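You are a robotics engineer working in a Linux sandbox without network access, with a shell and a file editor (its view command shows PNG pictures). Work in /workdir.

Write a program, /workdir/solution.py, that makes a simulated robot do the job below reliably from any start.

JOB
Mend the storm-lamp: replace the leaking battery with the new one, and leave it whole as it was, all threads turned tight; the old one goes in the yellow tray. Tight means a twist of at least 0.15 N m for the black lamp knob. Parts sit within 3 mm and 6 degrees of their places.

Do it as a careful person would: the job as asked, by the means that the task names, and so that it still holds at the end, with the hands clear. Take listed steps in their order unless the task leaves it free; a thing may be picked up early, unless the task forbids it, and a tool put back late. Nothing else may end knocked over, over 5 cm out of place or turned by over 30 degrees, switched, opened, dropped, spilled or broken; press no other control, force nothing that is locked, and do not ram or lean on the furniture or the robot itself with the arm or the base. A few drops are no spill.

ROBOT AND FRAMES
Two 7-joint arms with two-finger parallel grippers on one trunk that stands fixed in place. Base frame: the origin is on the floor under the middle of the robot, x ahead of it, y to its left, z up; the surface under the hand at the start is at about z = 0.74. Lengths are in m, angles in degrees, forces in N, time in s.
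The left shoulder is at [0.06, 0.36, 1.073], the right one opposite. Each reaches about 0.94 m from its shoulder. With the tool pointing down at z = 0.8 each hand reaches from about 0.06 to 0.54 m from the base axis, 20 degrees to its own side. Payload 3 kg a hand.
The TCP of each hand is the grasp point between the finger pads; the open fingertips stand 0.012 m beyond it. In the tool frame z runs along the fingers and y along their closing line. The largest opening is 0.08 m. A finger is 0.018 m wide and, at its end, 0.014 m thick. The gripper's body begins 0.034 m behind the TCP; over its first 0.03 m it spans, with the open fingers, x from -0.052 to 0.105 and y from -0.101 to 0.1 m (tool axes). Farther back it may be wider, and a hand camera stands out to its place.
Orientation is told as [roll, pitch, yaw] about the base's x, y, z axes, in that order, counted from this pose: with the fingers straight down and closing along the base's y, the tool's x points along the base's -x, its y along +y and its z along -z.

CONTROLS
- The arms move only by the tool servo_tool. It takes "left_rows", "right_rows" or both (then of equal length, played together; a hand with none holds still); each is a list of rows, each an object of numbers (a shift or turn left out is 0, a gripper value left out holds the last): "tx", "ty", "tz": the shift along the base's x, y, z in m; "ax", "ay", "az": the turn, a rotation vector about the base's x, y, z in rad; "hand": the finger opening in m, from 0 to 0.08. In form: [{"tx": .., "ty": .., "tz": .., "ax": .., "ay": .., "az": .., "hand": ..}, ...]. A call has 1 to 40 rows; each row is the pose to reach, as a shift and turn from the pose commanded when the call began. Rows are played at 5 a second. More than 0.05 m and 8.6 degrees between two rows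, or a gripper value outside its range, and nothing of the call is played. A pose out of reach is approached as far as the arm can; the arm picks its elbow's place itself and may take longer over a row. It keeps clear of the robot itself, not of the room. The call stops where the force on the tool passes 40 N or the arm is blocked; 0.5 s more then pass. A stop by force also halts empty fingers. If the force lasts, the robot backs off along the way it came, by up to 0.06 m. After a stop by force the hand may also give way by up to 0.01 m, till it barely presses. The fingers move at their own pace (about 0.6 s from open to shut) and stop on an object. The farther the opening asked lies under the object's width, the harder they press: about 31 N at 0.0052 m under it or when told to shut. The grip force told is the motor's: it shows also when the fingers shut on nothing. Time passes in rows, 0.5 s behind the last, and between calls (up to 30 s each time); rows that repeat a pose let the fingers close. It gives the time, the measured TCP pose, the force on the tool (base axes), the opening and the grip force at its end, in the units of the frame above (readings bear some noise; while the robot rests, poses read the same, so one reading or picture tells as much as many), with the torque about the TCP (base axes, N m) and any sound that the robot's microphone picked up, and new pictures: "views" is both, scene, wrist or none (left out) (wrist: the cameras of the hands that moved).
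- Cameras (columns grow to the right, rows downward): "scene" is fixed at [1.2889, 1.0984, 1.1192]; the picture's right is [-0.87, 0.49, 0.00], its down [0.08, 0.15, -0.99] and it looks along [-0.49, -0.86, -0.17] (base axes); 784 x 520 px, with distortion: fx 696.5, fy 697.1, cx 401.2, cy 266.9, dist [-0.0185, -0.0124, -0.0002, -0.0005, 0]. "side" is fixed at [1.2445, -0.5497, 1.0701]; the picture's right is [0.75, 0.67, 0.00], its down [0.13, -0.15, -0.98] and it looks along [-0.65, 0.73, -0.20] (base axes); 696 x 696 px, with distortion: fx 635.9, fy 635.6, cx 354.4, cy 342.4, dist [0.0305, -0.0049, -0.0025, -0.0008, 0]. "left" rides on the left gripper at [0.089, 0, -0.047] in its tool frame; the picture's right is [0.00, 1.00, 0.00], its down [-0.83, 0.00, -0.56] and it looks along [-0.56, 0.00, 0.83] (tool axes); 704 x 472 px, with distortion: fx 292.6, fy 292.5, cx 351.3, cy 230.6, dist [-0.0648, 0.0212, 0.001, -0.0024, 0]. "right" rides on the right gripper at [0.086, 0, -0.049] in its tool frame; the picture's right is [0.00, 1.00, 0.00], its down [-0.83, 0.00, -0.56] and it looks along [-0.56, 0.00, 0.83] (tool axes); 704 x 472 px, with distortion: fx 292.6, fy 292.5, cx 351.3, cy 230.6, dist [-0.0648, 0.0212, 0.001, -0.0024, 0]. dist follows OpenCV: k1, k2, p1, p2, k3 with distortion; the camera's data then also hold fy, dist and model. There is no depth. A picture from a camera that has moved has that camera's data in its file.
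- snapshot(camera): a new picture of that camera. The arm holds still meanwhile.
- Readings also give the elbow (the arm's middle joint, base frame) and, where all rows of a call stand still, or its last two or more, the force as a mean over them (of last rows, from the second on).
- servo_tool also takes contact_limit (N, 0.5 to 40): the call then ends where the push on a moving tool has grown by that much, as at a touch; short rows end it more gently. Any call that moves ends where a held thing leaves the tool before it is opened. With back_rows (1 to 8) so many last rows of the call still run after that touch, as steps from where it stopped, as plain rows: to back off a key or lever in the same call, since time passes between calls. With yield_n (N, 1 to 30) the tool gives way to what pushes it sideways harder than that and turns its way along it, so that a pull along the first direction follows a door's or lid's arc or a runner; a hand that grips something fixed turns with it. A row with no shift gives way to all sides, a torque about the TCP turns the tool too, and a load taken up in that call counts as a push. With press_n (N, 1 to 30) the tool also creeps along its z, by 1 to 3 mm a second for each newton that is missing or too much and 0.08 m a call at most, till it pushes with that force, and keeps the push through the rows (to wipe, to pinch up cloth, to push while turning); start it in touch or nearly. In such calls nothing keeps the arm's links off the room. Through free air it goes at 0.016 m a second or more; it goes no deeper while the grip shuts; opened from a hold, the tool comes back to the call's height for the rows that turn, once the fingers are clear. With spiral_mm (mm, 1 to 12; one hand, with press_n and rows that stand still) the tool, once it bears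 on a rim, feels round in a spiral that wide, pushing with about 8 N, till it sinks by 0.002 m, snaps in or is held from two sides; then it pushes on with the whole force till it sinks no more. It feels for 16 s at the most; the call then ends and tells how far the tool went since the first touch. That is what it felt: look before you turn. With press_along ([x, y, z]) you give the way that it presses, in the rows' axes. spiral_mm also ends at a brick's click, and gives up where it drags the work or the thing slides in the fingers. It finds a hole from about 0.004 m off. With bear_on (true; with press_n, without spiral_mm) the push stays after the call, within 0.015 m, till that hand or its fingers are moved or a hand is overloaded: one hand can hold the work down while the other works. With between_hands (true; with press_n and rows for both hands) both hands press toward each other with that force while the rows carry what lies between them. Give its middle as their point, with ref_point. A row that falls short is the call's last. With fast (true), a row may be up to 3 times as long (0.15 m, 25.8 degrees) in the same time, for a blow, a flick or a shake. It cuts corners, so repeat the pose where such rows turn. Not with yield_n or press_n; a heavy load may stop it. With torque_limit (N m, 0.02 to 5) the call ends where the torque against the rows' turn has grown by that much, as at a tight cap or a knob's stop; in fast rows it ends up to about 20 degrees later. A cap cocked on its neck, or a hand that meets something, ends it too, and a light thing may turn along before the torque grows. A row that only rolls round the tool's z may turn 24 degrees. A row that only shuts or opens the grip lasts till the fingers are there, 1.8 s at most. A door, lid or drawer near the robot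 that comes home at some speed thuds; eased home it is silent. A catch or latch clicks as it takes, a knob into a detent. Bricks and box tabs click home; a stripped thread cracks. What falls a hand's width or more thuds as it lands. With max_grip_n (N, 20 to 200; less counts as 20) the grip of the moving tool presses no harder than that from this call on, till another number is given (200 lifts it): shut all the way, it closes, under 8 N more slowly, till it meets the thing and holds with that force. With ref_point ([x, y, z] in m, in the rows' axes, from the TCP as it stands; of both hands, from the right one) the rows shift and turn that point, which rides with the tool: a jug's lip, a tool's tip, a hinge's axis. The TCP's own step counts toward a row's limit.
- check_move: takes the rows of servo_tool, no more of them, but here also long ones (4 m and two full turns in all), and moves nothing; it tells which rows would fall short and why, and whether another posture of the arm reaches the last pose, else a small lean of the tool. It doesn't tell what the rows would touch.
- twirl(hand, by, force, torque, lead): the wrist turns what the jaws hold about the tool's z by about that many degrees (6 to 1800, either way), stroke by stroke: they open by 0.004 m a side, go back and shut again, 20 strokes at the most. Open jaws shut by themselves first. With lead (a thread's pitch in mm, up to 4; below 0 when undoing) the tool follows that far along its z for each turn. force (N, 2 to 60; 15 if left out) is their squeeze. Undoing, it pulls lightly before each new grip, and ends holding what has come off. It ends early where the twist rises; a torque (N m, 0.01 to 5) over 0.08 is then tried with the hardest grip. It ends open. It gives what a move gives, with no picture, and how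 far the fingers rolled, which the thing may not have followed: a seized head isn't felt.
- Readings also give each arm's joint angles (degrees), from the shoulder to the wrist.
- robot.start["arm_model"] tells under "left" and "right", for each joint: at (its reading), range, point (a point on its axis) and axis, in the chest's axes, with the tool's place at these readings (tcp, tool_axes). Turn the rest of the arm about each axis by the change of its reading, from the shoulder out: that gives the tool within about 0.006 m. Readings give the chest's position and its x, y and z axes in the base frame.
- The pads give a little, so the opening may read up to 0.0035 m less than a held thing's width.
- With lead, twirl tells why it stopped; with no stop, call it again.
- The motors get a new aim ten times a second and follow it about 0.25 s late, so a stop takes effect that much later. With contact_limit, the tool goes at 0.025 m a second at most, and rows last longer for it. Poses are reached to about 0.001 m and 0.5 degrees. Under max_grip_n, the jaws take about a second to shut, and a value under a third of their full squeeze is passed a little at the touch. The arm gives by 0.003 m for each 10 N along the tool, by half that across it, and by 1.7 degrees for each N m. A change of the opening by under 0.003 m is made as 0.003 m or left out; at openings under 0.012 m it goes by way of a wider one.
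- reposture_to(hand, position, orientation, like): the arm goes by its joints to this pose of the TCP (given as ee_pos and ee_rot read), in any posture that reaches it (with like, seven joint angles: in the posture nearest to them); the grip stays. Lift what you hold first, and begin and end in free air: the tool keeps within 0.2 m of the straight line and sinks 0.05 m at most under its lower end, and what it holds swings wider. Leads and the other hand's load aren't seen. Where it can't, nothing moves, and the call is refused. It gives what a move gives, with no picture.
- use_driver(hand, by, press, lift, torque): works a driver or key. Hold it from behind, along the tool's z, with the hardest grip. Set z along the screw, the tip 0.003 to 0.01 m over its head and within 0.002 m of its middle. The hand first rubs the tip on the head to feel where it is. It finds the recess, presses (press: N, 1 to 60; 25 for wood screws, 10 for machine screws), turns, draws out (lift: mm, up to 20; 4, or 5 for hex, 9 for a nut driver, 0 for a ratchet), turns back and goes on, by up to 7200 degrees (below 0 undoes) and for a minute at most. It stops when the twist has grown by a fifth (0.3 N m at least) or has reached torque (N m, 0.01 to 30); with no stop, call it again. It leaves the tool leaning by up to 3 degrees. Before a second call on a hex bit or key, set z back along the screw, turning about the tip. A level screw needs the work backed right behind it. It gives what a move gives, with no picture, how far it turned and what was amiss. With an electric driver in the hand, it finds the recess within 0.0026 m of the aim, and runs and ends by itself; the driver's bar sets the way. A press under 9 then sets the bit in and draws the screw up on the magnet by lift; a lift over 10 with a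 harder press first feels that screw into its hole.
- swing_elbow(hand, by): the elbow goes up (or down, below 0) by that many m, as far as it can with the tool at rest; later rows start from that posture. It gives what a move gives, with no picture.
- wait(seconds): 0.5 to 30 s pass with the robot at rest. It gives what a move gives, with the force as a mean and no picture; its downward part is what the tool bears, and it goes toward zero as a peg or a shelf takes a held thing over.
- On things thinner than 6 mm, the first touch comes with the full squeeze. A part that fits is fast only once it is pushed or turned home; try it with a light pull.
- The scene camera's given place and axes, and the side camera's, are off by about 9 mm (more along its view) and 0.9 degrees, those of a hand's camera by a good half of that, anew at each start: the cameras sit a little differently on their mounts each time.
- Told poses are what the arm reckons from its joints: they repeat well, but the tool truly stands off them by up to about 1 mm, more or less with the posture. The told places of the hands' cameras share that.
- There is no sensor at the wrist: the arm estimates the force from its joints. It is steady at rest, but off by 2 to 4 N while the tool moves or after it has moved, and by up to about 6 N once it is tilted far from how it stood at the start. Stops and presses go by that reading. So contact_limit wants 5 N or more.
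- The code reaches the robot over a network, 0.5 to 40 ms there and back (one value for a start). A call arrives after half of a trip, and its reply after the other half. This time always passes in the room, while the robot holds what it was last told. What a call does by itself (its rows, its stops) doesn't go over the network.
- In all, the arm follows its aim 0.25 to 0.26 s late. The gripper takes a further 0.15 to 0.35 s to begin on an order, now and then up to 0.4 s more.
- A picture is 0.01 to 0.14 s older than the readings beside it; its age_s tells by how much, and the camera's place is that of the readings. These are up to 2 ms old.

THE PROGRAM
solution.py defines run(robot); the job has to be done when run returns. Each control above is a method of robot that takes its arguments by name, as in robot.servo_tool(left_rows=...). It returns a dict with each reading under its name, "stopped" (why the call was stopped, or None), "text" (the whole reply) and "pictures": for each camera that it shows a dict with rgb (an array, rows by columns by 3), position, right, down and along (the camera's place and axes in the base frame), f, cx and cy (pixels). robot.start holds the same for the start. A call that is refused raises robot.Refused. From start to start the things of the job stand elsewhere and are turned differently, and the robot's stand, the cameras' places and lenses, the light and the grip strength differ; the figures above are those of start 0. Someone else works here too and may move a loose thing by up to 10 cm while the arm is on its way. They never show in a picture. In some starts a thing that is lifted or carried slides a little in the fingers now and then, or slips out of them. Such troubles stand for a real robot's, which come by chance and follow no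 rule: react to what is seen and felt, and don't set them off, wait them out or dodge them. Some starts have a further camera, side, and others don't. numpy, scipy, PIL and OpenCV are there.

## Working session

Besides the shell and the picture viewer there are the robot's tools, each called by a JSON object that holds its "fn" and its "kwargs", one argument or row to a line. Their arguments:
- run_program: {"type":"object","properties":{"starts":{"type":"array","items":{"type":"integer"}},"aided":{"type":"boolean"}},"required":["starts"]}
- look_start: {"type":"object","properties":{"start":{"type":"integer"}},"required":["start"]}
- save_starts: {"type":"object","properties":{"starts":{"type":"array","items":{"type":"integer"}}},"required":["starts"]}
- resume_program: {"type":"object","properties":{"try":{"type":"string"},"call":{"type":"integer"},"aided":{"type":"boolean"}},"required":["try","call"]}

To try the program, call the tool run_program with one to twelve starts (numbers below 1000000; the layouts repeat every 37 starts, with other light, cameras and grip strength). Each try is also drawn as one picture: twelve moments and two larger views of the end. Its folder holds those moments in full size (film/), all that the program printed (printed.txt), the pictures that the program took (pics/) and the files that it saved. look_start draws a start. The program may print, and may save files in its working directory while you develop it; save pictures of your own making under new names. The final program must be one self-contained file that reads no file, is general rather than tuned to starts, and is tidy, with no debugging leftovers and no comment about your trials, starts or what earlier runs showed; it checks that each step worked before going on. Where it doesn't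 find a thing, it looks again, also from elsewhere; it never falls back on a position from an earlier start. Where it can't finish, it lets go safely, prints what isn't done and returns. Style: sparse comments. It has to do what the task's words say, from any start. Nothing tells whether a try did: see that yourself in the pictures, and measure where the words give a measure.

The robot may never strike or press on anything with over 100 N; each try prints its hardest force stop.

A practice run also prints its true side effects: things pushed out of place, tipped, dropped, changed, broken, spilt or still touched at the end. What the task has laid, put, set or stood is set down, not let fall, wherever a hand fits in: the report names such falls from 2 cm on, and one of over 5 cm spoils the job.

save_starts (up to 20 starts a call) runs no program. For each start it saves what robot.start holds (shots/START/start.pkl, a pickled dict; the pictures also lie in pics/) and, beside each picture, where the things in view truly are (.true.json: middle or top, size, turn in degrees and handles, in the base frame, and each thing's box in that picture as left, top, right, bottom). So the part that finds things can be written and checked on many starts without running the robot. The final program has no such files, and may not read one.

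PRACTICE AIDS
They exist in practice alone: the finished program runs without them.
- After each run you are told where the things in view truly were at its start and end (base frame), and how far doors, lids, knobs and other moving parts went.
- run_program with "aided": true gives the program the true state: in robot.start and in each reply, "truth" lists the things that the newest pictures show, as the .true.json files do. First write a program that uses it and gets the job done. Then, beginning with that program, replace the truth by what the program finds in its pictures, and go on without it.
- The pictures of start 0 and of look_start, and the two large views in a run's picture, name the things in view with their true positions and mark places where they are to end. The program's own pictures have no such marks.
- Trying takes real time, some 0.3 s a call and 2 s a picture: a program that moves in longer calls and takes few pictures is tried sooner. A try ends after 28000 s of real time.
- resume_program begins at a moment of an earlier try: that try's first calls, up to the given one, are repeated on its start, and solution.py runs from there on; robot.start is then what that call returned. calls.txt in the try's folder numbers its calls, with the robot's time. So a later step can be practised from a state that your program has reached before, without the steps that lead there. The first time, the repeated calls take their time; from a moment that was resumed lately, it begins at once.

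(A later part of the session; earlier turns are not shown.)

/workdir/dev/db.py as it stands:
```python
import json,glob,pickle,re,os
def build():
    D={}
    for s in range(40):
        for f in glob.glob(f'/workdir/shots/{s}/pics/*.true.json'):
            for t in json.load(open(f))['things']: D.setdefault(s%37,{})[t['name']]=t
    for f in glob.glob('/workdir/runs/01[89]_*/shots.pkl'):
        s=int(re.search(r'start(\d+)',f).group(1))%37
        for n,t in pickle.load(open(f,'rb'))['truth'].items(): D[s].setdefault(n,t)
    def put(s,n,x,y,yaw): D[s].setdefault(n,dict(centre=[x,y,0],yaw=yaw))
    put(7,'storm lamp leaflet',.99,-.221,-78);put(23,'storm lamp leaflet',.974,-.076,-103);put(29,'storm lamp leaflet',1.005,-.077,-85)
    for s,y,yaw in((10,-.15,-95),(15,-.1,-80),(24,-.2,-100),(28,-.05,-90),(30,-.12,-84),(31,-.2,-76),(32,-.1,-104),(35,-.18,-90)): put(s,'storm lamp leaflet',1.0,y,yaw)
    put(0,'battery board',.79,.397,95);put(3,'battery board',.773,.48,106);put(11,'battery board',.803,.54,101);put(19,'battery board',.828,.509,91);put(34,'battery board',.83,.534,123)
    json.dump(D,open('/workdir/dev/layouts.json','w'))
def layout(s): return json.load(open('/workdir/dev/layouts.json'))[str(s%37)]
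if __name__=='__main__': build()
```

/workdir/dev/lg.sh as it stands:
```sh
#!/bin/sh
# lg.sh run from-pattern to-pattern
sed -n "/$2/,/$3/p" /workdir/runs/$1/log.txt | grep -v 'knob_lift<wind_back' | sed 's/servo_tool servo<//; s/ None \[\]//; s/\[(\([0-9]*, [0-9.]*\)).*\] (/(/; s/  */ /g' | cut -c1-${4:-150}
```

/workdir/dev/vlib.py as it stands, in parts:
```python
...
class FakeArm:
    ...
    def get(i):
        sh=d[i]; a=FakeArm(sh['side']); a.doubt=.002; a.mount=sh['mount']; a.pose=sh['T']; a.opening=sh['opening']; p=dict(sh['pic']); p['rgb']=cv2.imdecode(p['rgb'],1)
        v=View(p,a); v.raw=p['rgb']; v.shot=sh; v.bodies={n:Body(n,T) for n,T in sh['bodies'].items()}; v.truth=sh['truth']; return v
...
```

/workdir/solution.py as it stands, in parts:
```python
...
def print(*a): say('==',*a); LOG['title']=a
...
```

{"fn": "run_program", "kwargs": {
  "starts": [38,39,40,41,42,47],
  "aided": true
}}

```text
start 38: the program ran to its end; ended at 373 s after 232 calls; force stops 0; side effects: none; picture: runs/029_start38/film.png
truly, at the start (base frame, m): storm lamp base middle [0.765, 0.169, 0.831], turned 157.0 degrees; new battery middle [0.724, 0.32, 0.757], turned 49.0 degrees; red lamp housing middle [0.765, 0.169, 0.816], turned 157.0 degrees; frosted lamp globe middle [0.765, 0.169, 0.845], turned 157.0 degrees; red lamp hood middle [0.765, 0.169, 0.893], turned 157.0 degrees; black lamp knob middle [0.765, 0.169, 0.923], turned 157.0 degrees; scrap top [0.765, -0.222, 0.744], turned 80.0 degrees; small orange t-shirt middle [0.588, -0.296, 0.773], its own corners (two of the hem, then the upper outer ends) [[0.653, -0.29, 0.741], [0.605, -0.294, 0.741], [0.555, -0.196, 0.741], [0.642, -0.369, 0.741]], the middle of its top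 edge [0.508, -0.283, 0.742], 19% lying open; storm lamp leaflet middle [0.546, 0.057, 0.873], turned 85.0 degrees; yellow tray middle [0.765, -0.222, 0.751], turned 80.0 degrees; battery board middle [0.854, 0.379, 0.744], turned 102.0 degrees
truly, at the end (base frame, m): 
[232 373s] FAIL ('taking the hood off',) Trouble('the hood could not be gripped')
[232 373s] end cpu 29

start 39: the program ran to its end; ended at 353 s after 205 calls; force stops 0; side effects: storm lamp leaflet is still touched; picture: runs/029_start39/film.png
truly, at the start (base frame, m): storm lamp base middle [0.833, 0.165, 0.831], turned 108.0 degrees; new battery middle [0.761, 0.295, 0.757], turned -1.0 degrees; red lamp housing middle [0.833, 0.165, 0.816], turned 108.0 degrees; frosted lamp globe middle [0.833, 0.165, 0.845], turned 108.0 degrees; red lamp hood middle [0.833, 0.165, 0.893], turned 108.0 degrees; black lamp knob middle [0.833, 0.165, 0.923], turned 108.0 degrees; scrap top [0.83, -0.161, 0.744], turned 107.0 degrees; small orange t-shirt middle [0.588, -0.246, 0.773], its own corners (two of the hem, then the upper outer ends) [[0.653, -0.24, 0.741], [0.605, -0.244, 0.741], [0.555, -0.146, 0.741], [0.642, -0.319, 0.741]], the middle of its top edge [0.508, -0.233, 0.742], 19% lying open; storm lamp leaflet middle [0.572, 0.126, 0.873], turned 89.0 degrees; yellow tray middle [0.83, -0.161, 0.751], turned 107.0 degrees
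truly, at the end (base frame, m): storm lamp base middle [0.834, 0.164, 0.831], turned -149.0 degrees; new battery middle [0.761, 0.295, 0.757], turned -1.0 degrees; red lamp housing middle [0.539, 0.619, 0.79], turned 109.0 degrees; frosted lamp globe middle [0.66, 0.559, 0.777], turned 114.0 degrees; red lamp hood middle [0.519, 0.459, 0.757], turned 155.0 degrees; black lamp knob middle [0.659, 0.439, 0.752], turned 62.0 degrees; leaking battery middle [0.814, 0.151, 0.783], turned -149.0 degrees; scrap top [0.83, -0.161, 0.744], turned 107.0 degrees; storm lamp leaflet middle [0.572, 0.114, 0.873], turned 92.0 degrees; yellow tray middle [0.83, -0.161, 0.751], turned 107.0 degrees; battery board middle [0.806, 0.442, 0.744], turned 80.0 degrees; small orange t-shirt middle [0.588, -0.246, 0.773], its own corners (two of the hem, then the upper outer ends) [[0.653, -0.24, 0.741], [0.605, -0.244, 0.741], [0.555, -0.146, 0.741], [0.642, -0.319, 0.741]], the middle of its top edge [0.508, -0.233, 0.742], 19% lying open
[205 353s] FAIL ('putting the old battery in the tray',) Trouble('the left arm was held up on its way (stopped (left hand): the arm was blocked (forearm on something outside); the commanded pose is now the measured one)')
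[205 353s] end cpu 24

start 40: the program ran to its end; ended at 431 s after 291 calls; force stops 0; side effects: none; picture: runs/029_start40/film.png
truly, at the start (base frame, m): storm lamp base middle [0.776, 0.103, 0.831], turned 100.0 degrees; new battery middle [0.721, 0.542, 0.762], turned 28.0 degrees; red lamp housing middle [0.776, 0.103, 0.816], turned 100.0 degrees; frosted lamp globe middle [0.776, 0.103, 0.845], turned 100.0 degrees; red lamp hood middle [0.776, 0.103, 0.893], turned 100.0 degrees; black lamp knob middle [0.776, 0.103, 0.923], turned 100.0 degrees; scrap top [0.838, -0.077, 0.744], turned 104.0 degrees; small orange t-shirt middle [0.588, -0.146, 0.773], its own corners (two of the hem, then the upper outer ends) [[0.653, -0.14, 0.741], [0.605, -0.144, 0.741], [0.555, -0.046, 0.741], [0.642, -0.219, 0.741]], the middle of its top edge [0.508, -0.133, 0.742], 19% lying open; storm lamp leaflet middle [0.561, 0.201, 0.873], turned 88.0 degrees; yellow tray middle [0.838, -0.077, 0.751], turned 104.0 degrees; battery board middle [0.773, 0.48, 0.744], turned 106.0 degrees
truly, at the end (base frame, m): storm lamp base middle [0.777, 0.104, 0.831], turned 102.0 degrees; new battery middle [0.721, 0.542, 0.762], turned 28.0 degrees; red lamp housing middle [0.66, 0.719, 0.79], turned 106.0 degrees; frosted lamp globe middle [0.441, -0.241, 0.777], turned 103.0 degrees; red lamp hood middle [0.56, 0.559, 0.757], turned 99.0 degrees; black lamp knob middle [0.759, 0.299, 0.752], turned 8.0 degrees; leaking battery middle [0.389, -0.087, 0.753], turned -166.0 degrees; scrap top [0.838, -0.077, 0.744], turned 104.0 degrees; small orange t-shirt middle [0.588, -0.146, 0.773], its own corners (two of the hem, then the upper outer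 ends) [[0.653, -0.14, 0.741], [0.605, -0.144, 0.741], [0.555, -0.046, 0.741], [0.642, -0.219, 0.741]], the middle of its top edge [0.508, -0.133, 0.742], 19% lying open; storm lamp leaflet middle [0.536, 0.2, 0.873], turned 87.0 degrees
[291 431s] FAIL ('putting the old battery in the tray',) Trouble('the left arm was held up on its way (None)')
[291 431s] end cpu 29

start 41: the program ran to its end; ended at 461 s after 291 calls; force stops 0; side effects: none; picture: runs/029_start41/film.png
truly, at the start (base frame, m): storm lamp base middle [0.689, 0.227, 0.831], turned 95.0 degrees; new battery middle [0.737, 0.442, 0.762], turned 113.0 degrees; red lamp housing middle [0.689, 0.227, 0.816], turned 95.0 degrees; frosted lamp globe middle [0.689, 0.227, 0.845], turned 95.0 degrees; red lamp hood middle [0.689, 0.227, 0.893], turned 95.0 degrees; black lamp knob middle [0.689, 0.227, 0.923], turned 95.0 degrees; scrap top [0.768, -0.141, 0.744], turned 110.0 degrees; small orange t-shirt middle [0.588, -0.246, 0.773], its own corners (two of the hem, then the upper outer ends) [[0.653, -0.24, 0.741], [0.605, -0.244, 0.741], [0.555, -0.146, 0.741], [0.642, -0.319, 0.741]], the middle of its top edge [0.508, -0.233, 0.742], 19% lying open; storm lamp leaflet middle [0.5, 0.189, 0.873], turned 88.0 degrees; yellow tray middle [0.768, -0.141, 0.751], turned 110.0 degrees
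truly, at the end (base frame, m): storm lamp base middle [0.689, 0.228, 0.831], turned 96.0 degrees; new battery middle [0.701, 0.001, 0.757], turned 90.0 degrees; red lamp housing middle [0.84, 0.12, 0.79], turned 96.0 degrees; frosted lamp globe middle [0.502, 0.521, 0.777], turned -130.0 degrees; red lamp hood middle [0.701, 0.6, 0.757], turned 96.0 degrees; black lamp knob middle [0.618, 0.48, 0.752], turned 96.0 degrees; leaking battery middle [0.765, -0.143, 0.761], turned 50.0 degrees; scrap top [0.768, -0.141, 0.744], turned 110.0 degrees; yellow tray middle [0.768, -0.141, 0.751], turned 110.0 degrees; small orange t-shirt middle [0.588, -0.246, 0.773], its own corners (two of the hem, then the upper outer ends) [[0.653, -0.24, 0.741], [0.605, -0.244, 0.741], [0.555, -0.146, 0.741], [0.642, -0.319, 0.741]], the middle of its top edge [0.508, -0.233, 0.742], 19% lying open; storm lamp leaflet middle [0.487, 0.193, 0.873], turned 91.0 degrees; battery board middle [0.782, 0.402, 0.744], turned 78.0 degrees
[291 461s] FAIL ('putting the new battery in',) Trouble('the new battery could not be gripped')
[291 461s] end cpu 29

start 42: the program ran to its end; ended at 622 s after 371 calls; force stops 0; side effects: none; picture: runs/029_start42/film.png
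truly, at the start (base frame, m): storm lamp base middle [0.816, 0.254, 0.831], turned 101.0 degrees; new battery middle [0.845, 0.403, 0.762], turned -138.0 degrees; red lamp housing middle [0.816, 0.254, 0.816], turned 101.0 degrees; frosted lamp globe middle [0.816, 0.254, 0.845], turned 101.0 degrees; red lamp hood middle [0.816, 0.254, 0.893], turned 101.0 degrees; black lamp knob middle [0.816, 0.254, 0.923], turned 101.0 degrees; scrap top [0.829, -0.077, 0.744], turned 98.0 degrees; storm lamp leaflet middle [0.615, 0.325, 0.873], turned 87.0 degrees; small orange t-shirt middle [0.638, -0.146, 0.773], its own corners (two of the hem, then the upper outer ends) [[0.703, -0.14, 0.741], [0.655, -0.144, 0.741], [0.605, -0.046, 0.741], [0.692, -0.219, 0.741]], the middle of its top edge [0.558, -0.133, 0.742], 19% lying open; battery board middle [0.811, 0.456, 0.744], turned 63.0 degrees
truly, at the end (base frame, m): storm lamp base middle [0.818, 0.253, 0.831], turned 103.0 degrees; new battery middle [0.812, 0.277, 0.783], turned 103.0 degrees; red lamp housing middle [0.818, 0.253, 0.816], turned 108.0 degrees; frosted lamp globe middle [0.819, 0.254, 0.845], turned 107.0 degrees; red lamp hood middle [0.568, 0.608, 0.757], turned 107.0 degrees; black lamp knob middle [0.68, 0.679, 0.752], turned 11.0 degrees; leaking battery middle [0.827, -0.079, 0.761], turned 83.0 degrees; scrap top [0.829, -0.077, 0.744], turned 98.0 degrees; battery board middle [0.811, 0.456, 0.744], turned 63.0 degrees; storm lamp leaflet middle [0.569, 0.315, 0.873], turned 87.0 degrees
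[371 622s] FAIL ('putting the hood back',) Trouble('the left arm was held up on its way (stopped (left hand): the arm was blocked; the commanded pose is now the measured one)')
[371 622s] end cpu 34

start 47: the program ran to its end; ended at 785 s after 492 calls; force stops 0; side effects: none; picture: runs/029_start47/film.png
truly, at the start (base frame, m): storm lamp base middle [0.757, -0.124, 0.831], turned -65.0 degrees; new battery middle [0.81, -0.359, 0.761], turned 25.0 degrees; red lamp housing middle [0.757, -0.124, 0.816], turned -65.0 degrees; frosted lamp globe middle [0.757, -0.124, 0.845], turned -65.0 degrees; red lamp hood middle [0.757, -0.124, 0.893], turned -65.0 degrees; black lamp knob middle [0.757, -0.124, 0.923], turned -65.0 degrees; scrap top [0.76, 0.178, 0.744], turned -124.0 degrees; battery board middle [0.781, -0.433, 0.744], turned -107.0 degrees; yellow tray middle [0.76, 0.178, 0.751], turned -124.0 degrees
truly, at the end (base frame, m): storm lamp base middle [0.755, -0.119, 0.831], turned -67.0 degrees; new battery middle [0.764, -0.141, 0.783], turned -67.0 degrees; red lamp housing middle [0.756, -0.118, 0.816], turned -69.0 degrees; frosted lamp globe middle [0.756, -0.119, 0.845], turned -69.0 degrees; red lamp hood middle [0.756, -0.119, 0.893], turned -68.0 degrees; black lamp knob middle [0.755, -0.119, 0.923], turned -7.0 degrees; leaking battery middle [0.759, 0.181, 0.761], turned 117.0 degrees; scrap top [0.76, 0.178, 0.744], turned -124.0 degrees; yellow tray middle [0.76, 0.178, 0.751], turned -124.0 degrees; storm lamp leaflet middle [1.097, -0.158, 0.873], turned -87.0 degrees; battery board middle [0.781, -0.433, 0.744], turned -107.0 degrees
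[490 782s] tight ['0.05', '0.18', '0.31', '0.19', '0.39']
[492 785s] FAIL ('tightening the knob',) Trouble('the right hand is caught on its way up')
[492 785s] end cpu 39
```

```bash
cd /workdir; dev/lg.sh 029_start38 'taking the hood' 'zzz' 190 | head -50; echo; dev/lg.sh 029_start39 'getting at' 'zzz' 220 | head -40
```

```text
[116 194s] == taking the hood off
[120 199s] #22 track<seize NOT FOUND moved 0.0 hood ? (27, 0.14)
[129 209s] #25 track<seize moved 123.5 hood ? (217, 0.48)
[133 217s] #26 track<seize NOT FOUND moved 0.0 hood ? (27, 0.17)
[143 233s] #29 track<seize moved 1.0 hood ? (181, 0.44)
[146 238s] #30 seize<transfer moved 0.3 hood ? (121, 0.48)
[148 241s] grasp False 0.0057 0.03
[156 251s] #31 track<seize NOT FOUND moved 0.0 hood ? (33, 0.15)
[165 265s] #34 track<seize moved 0.4 hood ? (185, 0.45)
[168 272s] #35 seize<transfer moved 0.3 hood ? (130, 0.51)
[170 274s] grasp False 0.0057 0.03
[175 281s] #36 track<seize NOT FOUND moved 0.0 hood ? (30, 0.14)
[185 296s] #39 track<seize moved 0.4 hood ? (182, 0.44)
[188 303s] #40 seize<transfer moved 0.5 hood ? (130, 0.51)
[190 306s] grasp False 0.0057 0.03
[195 314s] #41 track<seize NOT FOUND moved 0.0 hood ? (43, 0.24)
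[205 330s] #44 track<seize moved 0.6 hood ? (181, 0.44)
[208 335s] #45 seize<transfer moved 0.3 hood ? (123, 0.49)
[210 338s] grasp False 0.0057 0.03
[215 345s] #46 track<seize NOT FOUND moved 0.0 hood ? (28, 0.17)
[225 361s] #49 track<seize moved 0.6 hood ? (180, 0.44)
[228 366s] #50 seize<transfer moved 0.7 hood ? (120, 0.47)
[230 369s] grasp False 0.0057 0.03
Traceback (most recent call last):
 File "solution.py", line 1557, in run
 try: _run(Spy(robot))
 ~~~~^^^^^^^^^^^^
 File "solution.py", line 1465, in run
 step()
 ~~~~^^
 File "solution.py", line 1452, in <lambda>
 yield f"taking the {name} off", lambda: self.transfer(self.near, name, GRIPS[name], self.parking(name))
 ~~~~~~~~~~~~~^^^^^^^^^^^^^^^^^^^^^^^^^^^^^^^^^^^^^^^^^^^^^^^^^^
 File "solution.py", line 1281, in transfer
 grip, here, there = self.seize(self.use(arm), name, grips, places)
 ~~~~~~~~~~^^^^^^^^^^^^^^^^^^^^^^^^^^^^^^^^^^^^
 File "solution.py", line 1229, in seize
 raise Trouble(f"the {name} could not be gripped")
<run_path>.Trouble: the hood could not be gripped
[232 373s] FAIL ('taking the hood off',) Trouble('the hood could not be gripped')
[232 373s] end cpu 29

[183 315s] == getting at the pocket
[188 327s] #35 track<open_pocket moved 1.0 base [0.6 0.9 0. ] yaw -110 tilt 0.0/0 (148, 0.9)
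[188 327s] pocket True [(15, 0.53), (14, 0.5), (19, 0.69), (23, 0.87), (15, 0.55), (22, 0.9)] old battery [1.7 2.6 0. ] yaw -1 tilt 0.0/0
[191 331s] #36 track<seize moved 0.4 base [0.2 0.9 0. ] pocket yaw 1 (182, 0.79)
[194 334s] #37 seize<turn_base moved 0.3 base [0.5 0.7 0. ] pocket yaw 1 (201, 0.78)
[196 337s] grasp True 0.0058 0.006
[202 346s] #38 track<turn_base moved 0.4 base [ 0. 0.8 -0. ] pocket yaw 1 (187, 0.8)
[202 346s] == putting the old battery in the tray
[205 353s] reposture<travel<seize<transfer stopped (left hand): the arm was blocked (forearm on something outside) ['the left forearm leant on something, up to 293 N', 'hardest press of base, trunk or arm so far: 36 N', 
Traceback (most recent call last):
 File "solution.py", line 1557, in run
 try: _run(Spy(robot))
 ~~~~^^^^^^^^^^^^
 File "solution.py", line 1465, in run
 step()
 ~~~~^^
 File "solution.py", line 1394, in discard
 self.transfer(self.near, name, [POCKET_GRIP], lambda: [self.choose_bench()])
 ~~~~~~~~~~~~~^^^^^^^^^^^^^^^^^^^^^^^^^^^^^^^^^^^^^^^^^^^^^^^^^^^^^^^^^^^^^^^
 File "solution.py", line 1281, in transfer
 grip, here, there = self.seize(self.use(arm), name, grips, places)
 ~~~~~~~~~~^^^^^^^^^^^^^^^^^^^^^^^^^^^^^^^^^^^^
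 File "solution.py", line 1214, in seize
 arm.travel(here.line(grip.pose), self.skip(name, here), opening)
 ~~~~~~~~~~^^^^^^^^^^^^^^^^^^^^^^^^^^^^^^^^^^^^^^^^^^^^^^^^^^^^^^
 File "solution.py", line 557, in travel
 self.reposture(path[reach - 1], postures[reach - 1])
 ~~~~~~~~~~~~~~^^^^^^^^^^^^^^^^^^^^^^^^^^^^^^^^^^^^^^
 File "solution.py", line 568, in reposture
 raise Trouble(f"the {self.side} arm was held up on its way ({stopped})")
<run_path>.Trouble: the left arm was held up on its way (stopped (left hand): the arm was blocked (forearm on something outside); the commanded pose is now the measured one)
[205 353s] FAIL ('putting the old battery in the tray',) Trouble('the left arm was held up on its way (stopped (left hand): the arm was blocked (forearm on something outside); the commanded pose is now the measured one)'
[205 353s] end cpu 24
```

View /workdir/runs/029_start39/film.png

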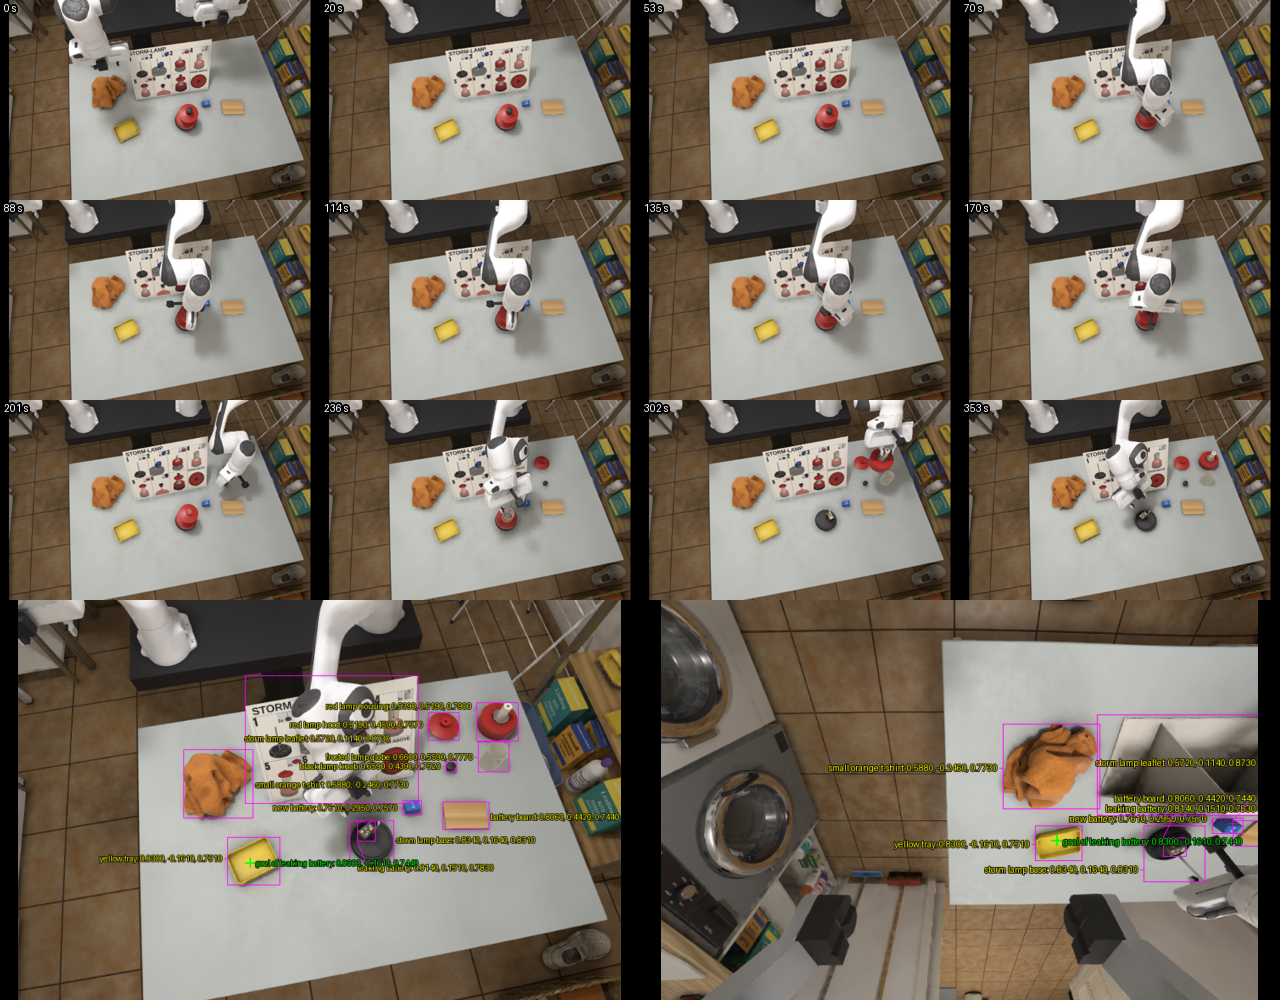

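```bash
cd /workdir; tail -8 runs/029_start39/calls.txt | cut -c1-500; grep 'leant' runs/029_start*/log.txt | cut -c1-600; echo; dev/lg.sh 029_start40 'getting at' 'Traceback' 260 | tail -22;  echo; dev/lg.sh 029_start42 'putting the housing' 'Traceback' 260 | tail -22; grep -h 'leaflet' runs/029_start*/log.txt | grep take_stock
```

```text
198 340.9 s servo_tool
199 342.0 s servo_tool
200 343.3 s servo_tool
201 345.6 s servo_tool
202 345.6 s snapshot
203 347.4 s servo_tool
204 352.1 s reposture_to
205 353.4 s reposture_to
runs/029_start38/log.txt:[112 187s] glide<feel_way<lower  ['the left forearm leant on something, up to 5 N'] [0.6204, 0.3784, 0.7677] [-0.2, 0.6, -74.8] F [-1.2, -0.1, 0.4] Tz 0.07 o 0.0281
runs/029_start39/log.txt:[118 195s] glide<feel_way<lower  ['the left forearm leant on something, up to 6 N'] [0.6579, 0.4384, 0.7679] [0.0, 0.2, -150.3] F [-0.3, -1.8, 1.7] Tz -0.01 o 0.0279
runs/029_start39/log.txt:[205 353s] reposture<travel<seize<transfer stopped (left hand): the arm was blocked (forearm on something outside) ['the left forearm leant on something, up to 293 N', 'hardest press of base, trunk or arm so far: 36 N', 'stops so far: 1', 'stopped (left hand): the arm was blocked (forearm on something outside); the commanded pos'] [0.77, 0.1229, 0.9135] [-0.4, -35.6, 32.1] F [-2.9, -1.2, -0.4] Tz -0.18 o 0.0618
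runs/029_start40/log.txt:[175 284s] glide<feel_way<seize  ['the left forearm leant on something, up to 5 N'] [0.7774, 0.1054, 0.8764] [0.3, 38.0, -164.9] F [-1.3, -1.3, -1.8] Tz 0.12 o 0.0799
runs/029_start40/log.txt:[206 332s] glide<feel_way<seize row 34 (left hand): the arm was blocked ['the left forearm leant on something, up to 15 N', 'stops so far: 1'] [0.7771, 0.1053, 0.8676] [0.1, 38.2, -179.9] F [-1.5, -0.2, -1.2] Tz 0.28 o 0.0456
runs/029_start40/log.txt:[207 334s] glide<feel_way<seize  ['the left forearm leant on something, up to 19 N', 'stops so far: 1'] [0.7777, 0.1052, 0.8599] [0.1, 38.2, -179.9] F [-1.4, -1.7, -0.7] Tz 0.27 o 0.0456
runs/029_start41/log.txt:[111 184s] glide<feel_way<lower  ['the left forearm leant on something, up to 11 N'] [0.6181, 0.4786, 0.7676] [0.0, 0.4, -165.2] F [0.7, -0.6, 0.2] Tz 0.1 o 0.0275
runs/029_start41/log.txt:[112 186s] glide<feel_way<lower  ['the left forearm leant on something, up to 7 N'] [0.6166, 0.4791, 0.7576] [-0.1, 0.3, -165.2] F [-0.5, 0.5, 6.9] Tz -0.05 o 0.0275
runs/029_start42/log.txt:[126 206s] glide<feel_way<lower  ['the left forearm leant on something, up to 11 N'] [0.6775, 0.6784, 0.767] [-0.2, 0.2, -149.9] F [1.5, -3.1, -0.6] Tz 0.12 o 0.028
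runs/029_start42/log.txt:[157 257s] glide<feel_way<seize  ['the left forearm leant on something, up to 6 N'] [0.8186, 0.2555, 0.8769] [0.2, 37.9, -164.9] F [0.8, -3.8, -1.7] Tz 0.27 o 0.0801
runs/029_start42/log.txt:[177 294s] glide<feel_way<seize  ['the left forearm leant on something, up to 7 N'] [0.8193, 0.2553, 0.8581] [0.0, 37.9, -165.4] F [1.8, -2.9, 0.3] Tz 0.09 o 0.0479
runs/029_start42/log.txt:[215 355s] glide<feel_way<seize  ['the left forearm leant on something, up to 12 N'] [0.8072, 0.2298, 0.7918] [-0.4, -35.0, 66.7] F [-0.3, -1.9, -2.2] Tz 0.17 o 0.0616
runs/029_start42/log.txt:[217 356s] glide<feel_way<seize  ['the left forearm leant on something, up to 7 N'] [0.8069, 0.2296, 0.791] [0.3, -35.1, 66.2] F [0.8, -2.5, -2.7] Tz 0.16 o 0.0616
runs/029_start42/log.txt:[305 504s] glide<feel_way<lower  ['the left forearm leant on something, up to 8 N'] [0.8081, 0.229, 0.7925] [0.0, -35.9, 66.4] F [2.4, -2.9, 1.4] Tz 0.18 o 0.04
runs/029_start42/log.txt:[306 506s] set_fingers<release<put  ['the left forearm leant on something, up to 7 N'] [0.808, 0.2292, 0.7913] [0.0, -35.9, 66.4] F [2.3, -2.8, -1.2] Tz 0.17 o 0.0622
runs/029_start42/log.txt:[371 622s] reposture<travel<seize<transfer stopped (left hand): the arm was blocked ['the left forearm leant on something, up to 16 N', 'stops so far: 1', 'stopped (left hand): the arm was blocked; the commanded pose is now the measured one'] [0.5403, 0.6878, 0.8262] [-1.3, -0.2, -74.7] F [1.5, -3.3, -2.0] Tz 0.07 o 0.0515

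[272 410s] glide<lower<put ['stops so far: 1'] [0.4174, -0.0805, 0.8265] [0.6, -36.3, -0.2] F [-1.2, -1.9, -2.1] Tz 0.24 o 0.0401
[273 412s] glide<feel_way<lower ['left hand out of reach, approached as far as the arm can: row 4 (row 4: the arm would meet', 'stops so far: 1'] [0.417, -0.0807, 0.8119] [0.5, -36.3, -0.2] F [-1.1, -0.7, -1.2] Tz 0.07 o 0.0401
[274 413s] glide<feel_way<withdraw ['stops so far: 1'] [0.4172, -0.0804, 0.8259] [0.5, -36.3, -0.2] F [-1.7, -1.1, -1.7] Tz 0.08 o 0.0401
[275 413s] REFUSED reposture_to reposture<travel<lower<put it found no way there; nothing moved
[276 414s] glide<reposture<travel ['stops so far: 1'] [0.417, -0.0805, 0.8265] [0.1, -35.9, 0.0] F [-1.3, -1.4, -1.5] Tz 0.18 o 0.0401
[277 414s] #49 hold [ 0.2 0.4 -0.1] [ 0. -0.1 0. ] old battery [-0.1 0.7 -0.2] yaw 0 tilt 0.4/1 [(72, 1.0)]
[278 414s] glide<lower<put ['stops so far: 1'] [0.4166, -0.0804, 0.8266] [0.2, -36.4, -0.1] F [-1.3, -1.8, -1.8] Tz 0.2 o 0.0401
[279 416s] glide<feel_way<lower ['left hand out of reach, approached as far as the arm can: row 4 (row 4: the arm would meet', 'stops so far: 1'] [0.4174, -0.0801, 0.812] [0.2, -36.4, 0.0] F [-1.1, -1.8, -1.4] Tz 0.19 o 0.0401
[280 417s] glide<feel_way<withdraw ['stops so far: 1'] [0.4171, -0.0802, 0.8268] [0.1, -36.4, 0.0] F [-1.5, -0.9, -2.4] Tz 0.07 o 0.0401
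[281 417s] REFUSED reposture_to reposture<travel<lower<put it found no way there; nothing moved
[282 418s] glide<reposture<travel ['stops so far: 1'] [0.4174, -0.08, 0.8265] [0.2, -36.4, 0.0] F [-1.6, -1.3, -2.0] Tz 0.11 o 0.0401
[283 418s] #50 hold [ 0.1 -0.3 0.9] [ 0.1 3.3 -0. ] old battery [-1.7 0.5 0.7] yaw 0 tilt 3.4/1 [(56, 0.75)]
[284 419s] glide<lower<put ['stops so far: 1'] [0.4169, -0.0802, 0.8254] [0.4, -32.8, -0.5] F [-0.2, -1.1, -2.0] Tz 0.1 o 0.0401
[285 422s] glide<feel_way<lower ['stops so far: 1'] [0.4169, -0.081, 0.7777] [0.4, -32.8, -0.5] F [-0.9, -1.1, -1.1] Tz 0.11 o 0.0401
[286 423s] glide<feel_way<lower ['left hand out of reach, approached as far as the arm can: row 3 (row 3: the arm would meet', 'stops so far: 1'] [0.4172, -0.0808, 0.777] [0.4, -32.8, -0.5] F [-1.2, -0.9, -1.6] Tz 0.15 o 0.0401
[286 423s] lowered old battery [-1.5 -0.3 11.1] F [-1.2 -0.9 -1.6] at [0.42, -0.08]
[287 424s] set_fingers<release<put ['stops so far: 1'] [0.4172, -0.0809, 0.777] [0.4, -32.8, 0.0] F [-1.2, -1.1, -0.7] Tz 0.14 o 0.0619
[288 427s] glide<feel_way<withdraw ['stops so far: 1'] [0.4172, -0.0807, 0.8368] [0.4, -32.8, 0.0] F [-1.2, -0.1, -2.1] Tz 0.0 o 0.0619
[289 427s] #51 track<put moved 36.5 old battery [-4.7 -0.4 4. ] yaw -179 tilt 0.0/90 (73, 0.58)
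[290 427s] REFUSED reposture_to reposture<travel<rest<use it found no way there; nothing moved
[291 431s] glide<reposture<travel ['left hand out of reach, approached as far as the arm can: row 10 (row 10: the arm would me', 'stops so far: 1'] [0.4166, -0.0808, 1.0599] [0.2, -32.8, -0.1] F [0.6, 0.1, -0.9] Tz -0.02 o 0.0619
Traceback (most recent call last):

[324 531s] == putting the housing back
[328 539s] #60 track<seize moved 0.3 housing [-0.5 0.3 0. ] yaw -106 tilt 0.0/0 (96, 0.82)
[331 543s] #61 seize<transfer moved 0.1 housing [-0.5 0.3 0. ] yaw -106 tilt 0.0/0 (113, 0.83)
[333 545s] grasp True 0.023 0.024
[340 560s] #62 hold [-0.5 0.2 1.2] [0.1 0.2 0. ] housing [0.5 0.7 1. ] yaw -107 tilt 0.3/0 [(108, 0.96)]
[340 560s] #62 track<lower moved 0.5 base [-0.1 0.6 0. ] pocket yaw 1 (75, 0.82)
[343 570s] lowered housing [ 0.6 -0.1 1.1] F [ 0.4 -3.2 0.9] at [0.818, 0.254]
[346 579s] #63 track<put moved 0.4 housing [0. 0.3 0. ] yaw -108 tilt 0.0/0 (82, 0.77)
[346 579s] == putting the globe back
[350 584s] #64 track<seize moved 0.2 globe [0.7 0.5 0.5] yaw -106 tilt 0.0/0 (96, 0.54)
[353 588s] #65 seize<transfer moved 0.3 globe [0.4 0.4 0.5] yaw -106 tilt 0.0/0 (106, 0.45)
[355 591s] grasp True 0.0577 0.058
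[359 597s] #66 hold [-0.2 0.1 -1.5] [ 0.1 -0.2 0. ] globe [-0.4 0.2 -0.8] yaw -107 tilt 0.1/0 [(125, 0.59)]
[359 597s] #66 track<lower moved 0.8 base [0.4 1. 0. ] pocket yaw 1 (88, 0.92)
[362 605s] lowered globe [-0.1 0.4 -1.2] F [ 0.4 -4. -1. ] at [0.818, 0.254]
[365 612s] #67 track<put moved 0.3 globe [-0.5 0.3 0.5] yaw -107 tilt 0.0/0 (105, 0.73)
[365 612s] == putting the hood back
[369 620s] #68 track<seize moved 60.4 hood [-3.8 8.3 0.5] yaw -107 tilt 0.0/0 (109, 0.95)
[371 622s] reposture<travel<seize<transfer stopped (left hand): the arm was blocked ['the left forearm leant on something, up to 16 N', 'stops so far: 1', 'stopped (left hand): the arm was blocked; the commanded pose is now the measured one'] [0.5403, 0.6878, 
Traceback (most recent call last):
[29 47s] #8 take_stock<run  moved 3.4 leaflet [ 1.9  0.1 -0.5] yaw -0 tilt 0.0/0 (528, 0.8)
[25 38s] #8 take_stock<run  moved 5.2 leaflet [ 1.8  0.2 -0.5] yaw 0 tilt 0.0/0 (499, 0.74)
[49 71s] #16 take_stock<run  moved 3.1 leaflet [-0.9 -1.4 -0.5] yaw 1 tilt 0.0/0 (790, 0.75)
[28 45s] #8 take_stock<run  moved 6.7 leaflet [-0.5  0.9 -0.5] yaw -0 tilt 0.0/0 (510, 0.76)
[29 46s] #8 take_stock<run  moved 4.4 leaflet [-1.5 -0.2 -0.5] yaw 0 tilt 0.0/0 (346, 0.64)
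[28 43s] #8 take_stock<run  moved 6.0 leaflet [ 1.7  1.6 -0.5] yaw 1 tilt 0.0/0 (469, 0.75)
```

```bash
cd /workdir; cat > dev/p_state.py <<'E'
import pickle
def run(robot):
    s=robot.start
    print({k:s[k] for k in s if 'joint' in k or 'ee_' in k or 'elbow' in k or 'chest p' in k})
    out=dict(start={k:v for k,v in s.items() if k not in('pictures',)},pics={})
    for c in ('scene','side','right','left'):
        try:
            r=robot.snapshot(camera=c); out['pics'][c]=r['pictures'][c]; out.setdefault('truth',[]).extend(r.get('truth') or [])
        except Exception as e: pass
    pickle.dump(out,open('state.pkl','wb'))
E
cp dev/p_state.py solution.py; cat dev/vlib.py; ls runs/029_start39 runs/029_start39/pics | head -30
```

```text
import sys,pickle,glob,re,time,os; sys.path[:0]=['/workdir','/workdir/dev']
src=''.join(open(f).read() for f in sorted(glob.glob('/workdir/src/*.py'))); exec(compile(src,'src','exec'))
from db import layout
np.set_printoptions(precision=2,suppress=True,linewidth=200)
class FakeArm:
    def __init__(s,side): s.side=side; s.mount=np.eye(4); s.doubt=0.006
def load(run):
    d=pickle.load(open(f'/workdir/runs/{run}/shots.pkl','rb')); arms={s:FakeArm(s) for s in ('left','right')}; V=[]
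    for sh in d['shots']:
        if sh['side'] not in arms: continue
        a=arms[sh['side']]; a.pose=sh['T']; a.opening=sh['opening']; v=View(sh['pic'],a); v.tag=sh['tag']; v.raw=sh['pic']['rgb']; v.shot=sh; V.append(v)
    return V,arms,layout(int(re.search(r'start(\d+)',run).group(1)))
def lamp(T,names=('housing','globe','hood','knob')): return [Body('base',T)]+[Body(n,T@SEATS[n]) for n in names]
def overlay(v,bodies,scene=(),scale=2,crop=None,gamma=0.7,fingers=False):
    im=(255*(v.raw[...,::-1]/255.)**gamma).astype(np.uint8); im=cv2.resize(im,None,fx=scale,fy=scale,interpolation=cv2.INTER_CUBIC); allp=[]
    if fingers:
        u,w=np.meshgrid(np.arange(0,704,4.),np.arange(0,472,4.)); n=cv2.undistortPoints(np.stack([u,w],-1).reshape(-1,1,2),np.array([[v.focal[0],0,v.centre[0]],[0,v.focal[1],v.centre[1]],[0,0,1]]),np.array(v.lens))[:,0]
        P=apply(v.camera,np.column_stack([n,np.ones(len(n))])*0.3); h=~v.clear(P,[])
        for a,b in zip(u.ravel()[h],w.ravel()[h]): cv2.circle(im,(int(a*scale),int(b*scale)),1,(255,200,0),-1)
    for b in bodies:
        f=v.edges(b,[o for o in list(bodies)+list(scene) if o is not b],2)
        if not f: continue
        uv=v.project(f[0])[0]; m=(f[4]*np.exp(-0.5*(f[3]/0.8)**2)).sum(1); allp.append(uv)
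        for p,k in zip(uv,m): cv2.circle(im,tuple(int(x) for x in ((p+0.5)*scale-0.5)*16),int(16*max(1,scale/2.5)),(0,255,0) if k>0.3 else (255,0,255),-1,cv2.LINE_AA,4)
    if crop:
        if allp:
            p=np.vstack(allp); c=(p.min(0)+p.max(0))/2*scale; h=max(np.ptp(p,axis=0).max()*scale/2*1.2,40)
        else: c=np.array([352,236])*scale; h=236*scale
        M=np.array([[crop/2/h,0,crop/2-c[0]*crop/2/h],[0,crop/2/h,crop/2-c[1]*crop/2/h]]); im=cv2.warpAffine(im,M,(crop,crop))
    return im
def sheet(ims,cols,out='/workdir/dev/m.png'):
    ims=list(ims)
    while len(ims)%cols: ims.append(np.zeros_like(ims[0]))
    cv2.imwrite(out,np.vstack([np.hstack(ims[i:i+cols]) for i in range(0,len(ims),cols)]))
RUNS=sorted(os.path.basename(os.path.dirname(f)) for f in glob.glob('/workdir/runs/01[89]_*/shots.pkl'))
NAMES={'storm lamp base':'base','red lamp housing':'housing','frosted lamp globe':'globe','red lamp hood':'hood','black lamp knob':'knob','leaking battery':'old battery','new battery':'new battery','yellow tray':'tray','storm lamp leaflet':'leaflet','battery board':'board'}
def old7(names,arm=None):
    arm=arm or FakeArm('right'); V=[]
    for n in names:
        d=pickle.load(open(f'/workdir/dev/all/{n}.pkl','rb')); st=d['state']
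        arm.pose=pose(st['right_ee_pos'],Rotation.from_euler('xyz',st['right_ee_rot'],degrees=True).as_matrix()@DOWN); arm.opening=st['right_opening']
        v=View(d['pic'],arm); v.raw=d['pic']['rgb']; v.tag=n; v.truth={NAMES[t['name']]:t for t in d['truth'] if t['name'] in NAMES}; V.append(v)
    return V,arm
def true_body(n,t): return Body(n,upright(t['centre'][0],t['centre'][1],t['yaw'],t['foot_top_z'][0]))
def logshots(run):
    d=pickle.load(open(f'/workdir/runs/{run}/log.pkl','rb'))['shots']
    def get(i):
        sh=d[i]; a=FakeArm(sh['side']); a.doubt=.002; a.mount=sh['mount']; a.pose=sh['T']; a.opening=sh['opening']; p=dict(sh['pic']); p['rgb']=cv2.imdecode(p['rgb'],1)
        v=View(p,a); v.raw=p['rgb']; v.shot=sh; v.bodies={n:Body(n,T) for n,T in sh['bodies'].items()}; v.truth=sh['truth']; return v
    get.n=len(d); get.d=d; return get
runs/029_start39:
calls.txt
film
film.png
log.pkl
log.txt
pics
printed.txt
solution.py

runs/029_start39/pics:
000_left.json
000_left.png
000_right.json
000_right.png
000_scene.json
000_scene.png
000_side.json
000_side.png
005_right.json
005_right.png
008_right.json
008_right.png
011_right.json
011_right.png
015_left.json
015_left.png
017_left.json
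017_left.png
021_left.json
```

{"fn": "resume_program", "kwargs": {
  "try": "029_start38",
  "call": 112,
  "aided": true
}}

```text
start 38: the program ran to its end; ended at 187 s after 4 calls; force stops 0; side effects: sl knob is still touched; picture: runs/030_start38/film.png
truly, at the start (base frame, m): storm lamp base middle [0.765, 0.169, 0.831], turned 157.0 degrees; new battery middle [0.724, 0.32, 0.757], turned 49.0 degrees; red lamp housing middle [0.765, 0.169, 0.816], turned 157.0 degrees; frosted lamp globe middle [0.765, 0.169, 0.845], turned 157.0 degrees; red lamp hood middle [0.765, 0.169, 0.893], turned 157.0 degrees; black lamp knob middle [0.765, 0.169, 0.923], turned 157.0 degrees; scrap top [0.765, -0.222, 0.744], turned 80.0 degrees; small orange t-shirt middle [0.588, -0.296, 0.773], its own corners (two of the hem, then the upper outer ends) [[0.653, -0.29, 0.741], [0.605, -0.294, 0.741], [0.555, -0.196, 0.741], [0.642, -0.369, 0.741]], the middle of its top edge [0.508, -0.283, 0.742], 19% lying open; storm lamp leaflet middle [0.546, 0.057, 0.873], turned 85.0 degrees; yellow tray middle [0.765, -0.222, 0.751], turned 80.0 degrees; battery board middle [0.854, 0.379, 0.744], turned 102.0 degrees
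truly, at the end (base frame, m): storm lamp base middle [0.699, 0.274, 0.831], turned -157.0 degrees; new battery middle [0.733, 0.347, 0.757], turned 66.0 degrees; red lamp housing middle [0.7, 0.274, 0.816], turned -157.0 degrees; frosted lamp globe middle [0.701, 0.275, 0.845], turned -157.0 degrees; red lamp hood middle [0.7, 0.274, 0.893], turned -158.0 degrees; black lamp knob middle [0.62, 0.379, 0.763], turned -113.0 degrees; scrap top [0.765, -0.222, 0.744], turned 80.0 degrees; battery board middle [0.854, 0.379, 0.744], turned 102.0 degrees; box of bath salts middle [0.729, 0.555, 0.582], turned 90.0 degrees; toiletries board middle [0.775, 0.555, 0.569], turned 90.0 degrees; boxed rooibos soap middle [0.821, 0.555, 0.582], turned 90.0 degrees; storm lamp leaflet middle [0.532, 0.049, 0.873], turned 89.0 degrees
{'left_ee_pos': [0.6203, 0.3785, 0.768], 'left_ee_rot': [-0.2, 0.6, -74.8], 'left_joint angles': [-7.6, 33.3, 5.1, 122.7, -8.1, 24.6, -70.7], 'left_elbow': [0.3012, 0.3852, 1.2922], 'right_ee_pos': [0.42, -0.4398, 1.1998], 'right_ee_rot': [-0.2, 0.1, 0.1], 'right_joint angles': [-13.9, -34.4, 1.1, 132.7, 0.5, 81.9, -13.1], 'right_elbow': [-0.047, -0.332, 1.38], "left joints allow a turn about the tool's z of": [170.0, -230.0], 'chest position': [-0.0, -0.0, 1.0732]}
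```

{"fn": "resume_program", "kwargs": {
  "try": "029_start39",
  "call": 205,
  "aided": true
}}

```text
start 39: the program ran to its end; ended at 353 s after 4 calls; force stops 0; side effects: storm lamp leaflet is still touched; picture: runs/031_start39/film.png
truly, at the start (base frame, m): storm lamp base middle [0.833, 0.165, 0.831], turned 108.0 degrees; new battery middle [0.761, 0.295, 0.757], turned -1.0 degrees; red lamp housing middle [0.833, 0.165, 0.816], turned 108.0 degrees; frosted lamp globe middle [0.833, 0.165, 0.845], turned 108.0 degrees; red lamp hood middle [0.833, 0.165, 0.893], turned 108.0 degrees; black lamp knob middle [0.833, 0.165, 0.923], turned 108.0 degrees; scrap top [0.83, -0.161, 0.744], turned 107.0 degrees; small orange t-shirt middle [0.588, -0.246, 0.773], its own corners (two of the hem, then the upper outer ends) [[0.653, -0.24, 0.741], [0.605, -0.244, 0.741], [0.555, -0.146, 0.741], [0.642, -0.319, 0.741]], the middle of its top edge [0.508, -0.233, 0.742], 19% lying open; storm lamp leaflet middle [0.572, 0.126, 0.873], turned 89.0 degrees; yellow tray middle [0.83, -0.161, 0.751], turned 107.0 degrees
truly, at the end (base frame, m): storm lamp base middle [0.834, 0.164, 0.831], turned -149.0 degrees; new battery middle [0.761, 0.295, 0.757], turned -1.0 degrees; red lamp housing middle [0.539, 0.619, 0.79], turned 109.0 degrees; frosted lamp globe middle [0.66, 0.559, 0.777], turned 114.0 degrees; red lamp hood middle [0.519, 0.459, 0.757], turned 155.0 degrees; black lamp knob middle [0.659, 0.439, 0.752], turned 62.0 degrees; leaking battery middle [0.814, 0.151, 0.783], turned -149.0 degrees; scrap top [0.83, -0.161, 0.744], turned 107.0 degrees; storm lamp leaflet middle [0.572, 0.114, 0.873], turned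 92.0 degrees; yellow tray middle [0.83, -0.161, 0.751], turned 107.0 degrees; battery board middle [0.806, 0.442, 0.744], turned 80.0 degrees; small orange t-shirt middle [0.588, -0.246, 0.773], its own corners (two of the hem, then the upper outer ends) [[0.653, -0.24, 0.741], [0.605, -0.244, 0.741], [0.555, -0.146, 0.741], [0.642, -0.319, 0.741]], the middle of its top edge [0.508, -0.233, 0.742], 19% lying open
{'left_ee_pos': [0.7703, 0.1228, 0.9135], 'left_ee_rot': [-0.4, -35.6, 32.1], 'left_joint angles': [35.1, 39.2, -16.3, 93.8, -36.6, 32.2, 84.8], 'left_elbow': [0.2871, 0.2289, 1.268], 'right_ee_pos': [0.42, -0.4402, 1.1999], 'right_ee_rot': [0.1, 0.1, 0.1], 'right_joint angles': [-2.5, -34.8, -7.7, 132.6, -4.3, 82.1, -8.3], 'right_elbow': [-0.0541, -0.3661, 1.3788], 'chest position': [-0.0001, -0.0001, 1.073]}
```

```bash
cd /workdir; dev/lg.sh 029_start38 'unscrewing' 'taking the hood' 170 | tail -32; sed -n '100,116p' runs/029_start38/calls.txt | tr '\n' ';'
```

```text
[31 54s] == unscrewing the knob
[35 66s] #9 track<seize moved 0.3 knob [ 0.7 -0.2 0.5] yaw -157 tilt 0.0/0 (239, 0.8)
[38 69s] #10 seize<unscrew moved 0.1 knob [ 0.6 -0.3 0.5] yaw -157 tilt 0.0/0 (259, 0.78)
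[40 71s] grasp True 0.0281 0.028
[46 85s] lift 0.99 (0.924, 67.0) (158.0, 0)
[54 98s] lift 1.69 (0.925, -23.0) (159.0, 0)
[62 110s] lift 2.62 (0.926, -113.0) (159.0, 0)
[70 123s] lift 3.21 (0.926, 157.0) (159.0, 0)
[78 136s] lift 3.94 (0.927, 67.0) (159.0, 0)
[86 149s] lift 4.92 (0.928, -23.0) (159.0, 0)
[94 162s] lift 6.01 (0.929, -112.0) (159.0, 0)
[102 175s] lift 6.34 (0.929, 158.0) (159.0, 0)
[106 179s] lamp_rise False 4.3 [(197, 0.8), (196, 0.8)]
[107 180s] == parking the knob
[110 184s] #20 hold [1.5 0.4 1.1] [-0.1 0.3 -0. ] knob [0. 1.4 2. ] yaw -157 tilt 0.4/0 [(42, 0.64)]
[112 187s] glide<feel_way<lower ['the left forearm leant on something, up to 5 N'] [0.6204, 0.3784, 0.7677] [-0.2, 0.6, -74.8] F [-1.2, -0.1, 0.4] Tz 0.07 o 0.0281
[113 189s] lowered knob [ 0.2 -0.1 1.6] F [-3.1 0. 6.4] at [0.62, 0.38]
[116 194s] #21 track<put moved 2.1 knob [-0.2 -0.9 0.5] yaw -157 tilt 0.0/0 (50, 0.8)
[116 194s] == taking the hood off
100 173.2 s servo_tool;101 175.1 s servo_tool;102 175.1 s snapshot;103 176.2 s servo_tool;104 178.0 s servo_tool;105 179.3 s servo_tool;106 179.3 s snapshot;107 180.5 s servo_tool;108 182.4 s reposture_to;109 183.9 s reposture_to;110 183.9 s snapshot;111 184.6 s servo_tool;112 187.1 s servo_tool;113 189.1 s servo_tool;114 190.8 s servo_tool;115 193.9 s servo_tool;116 193.9 s snapshot;
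```

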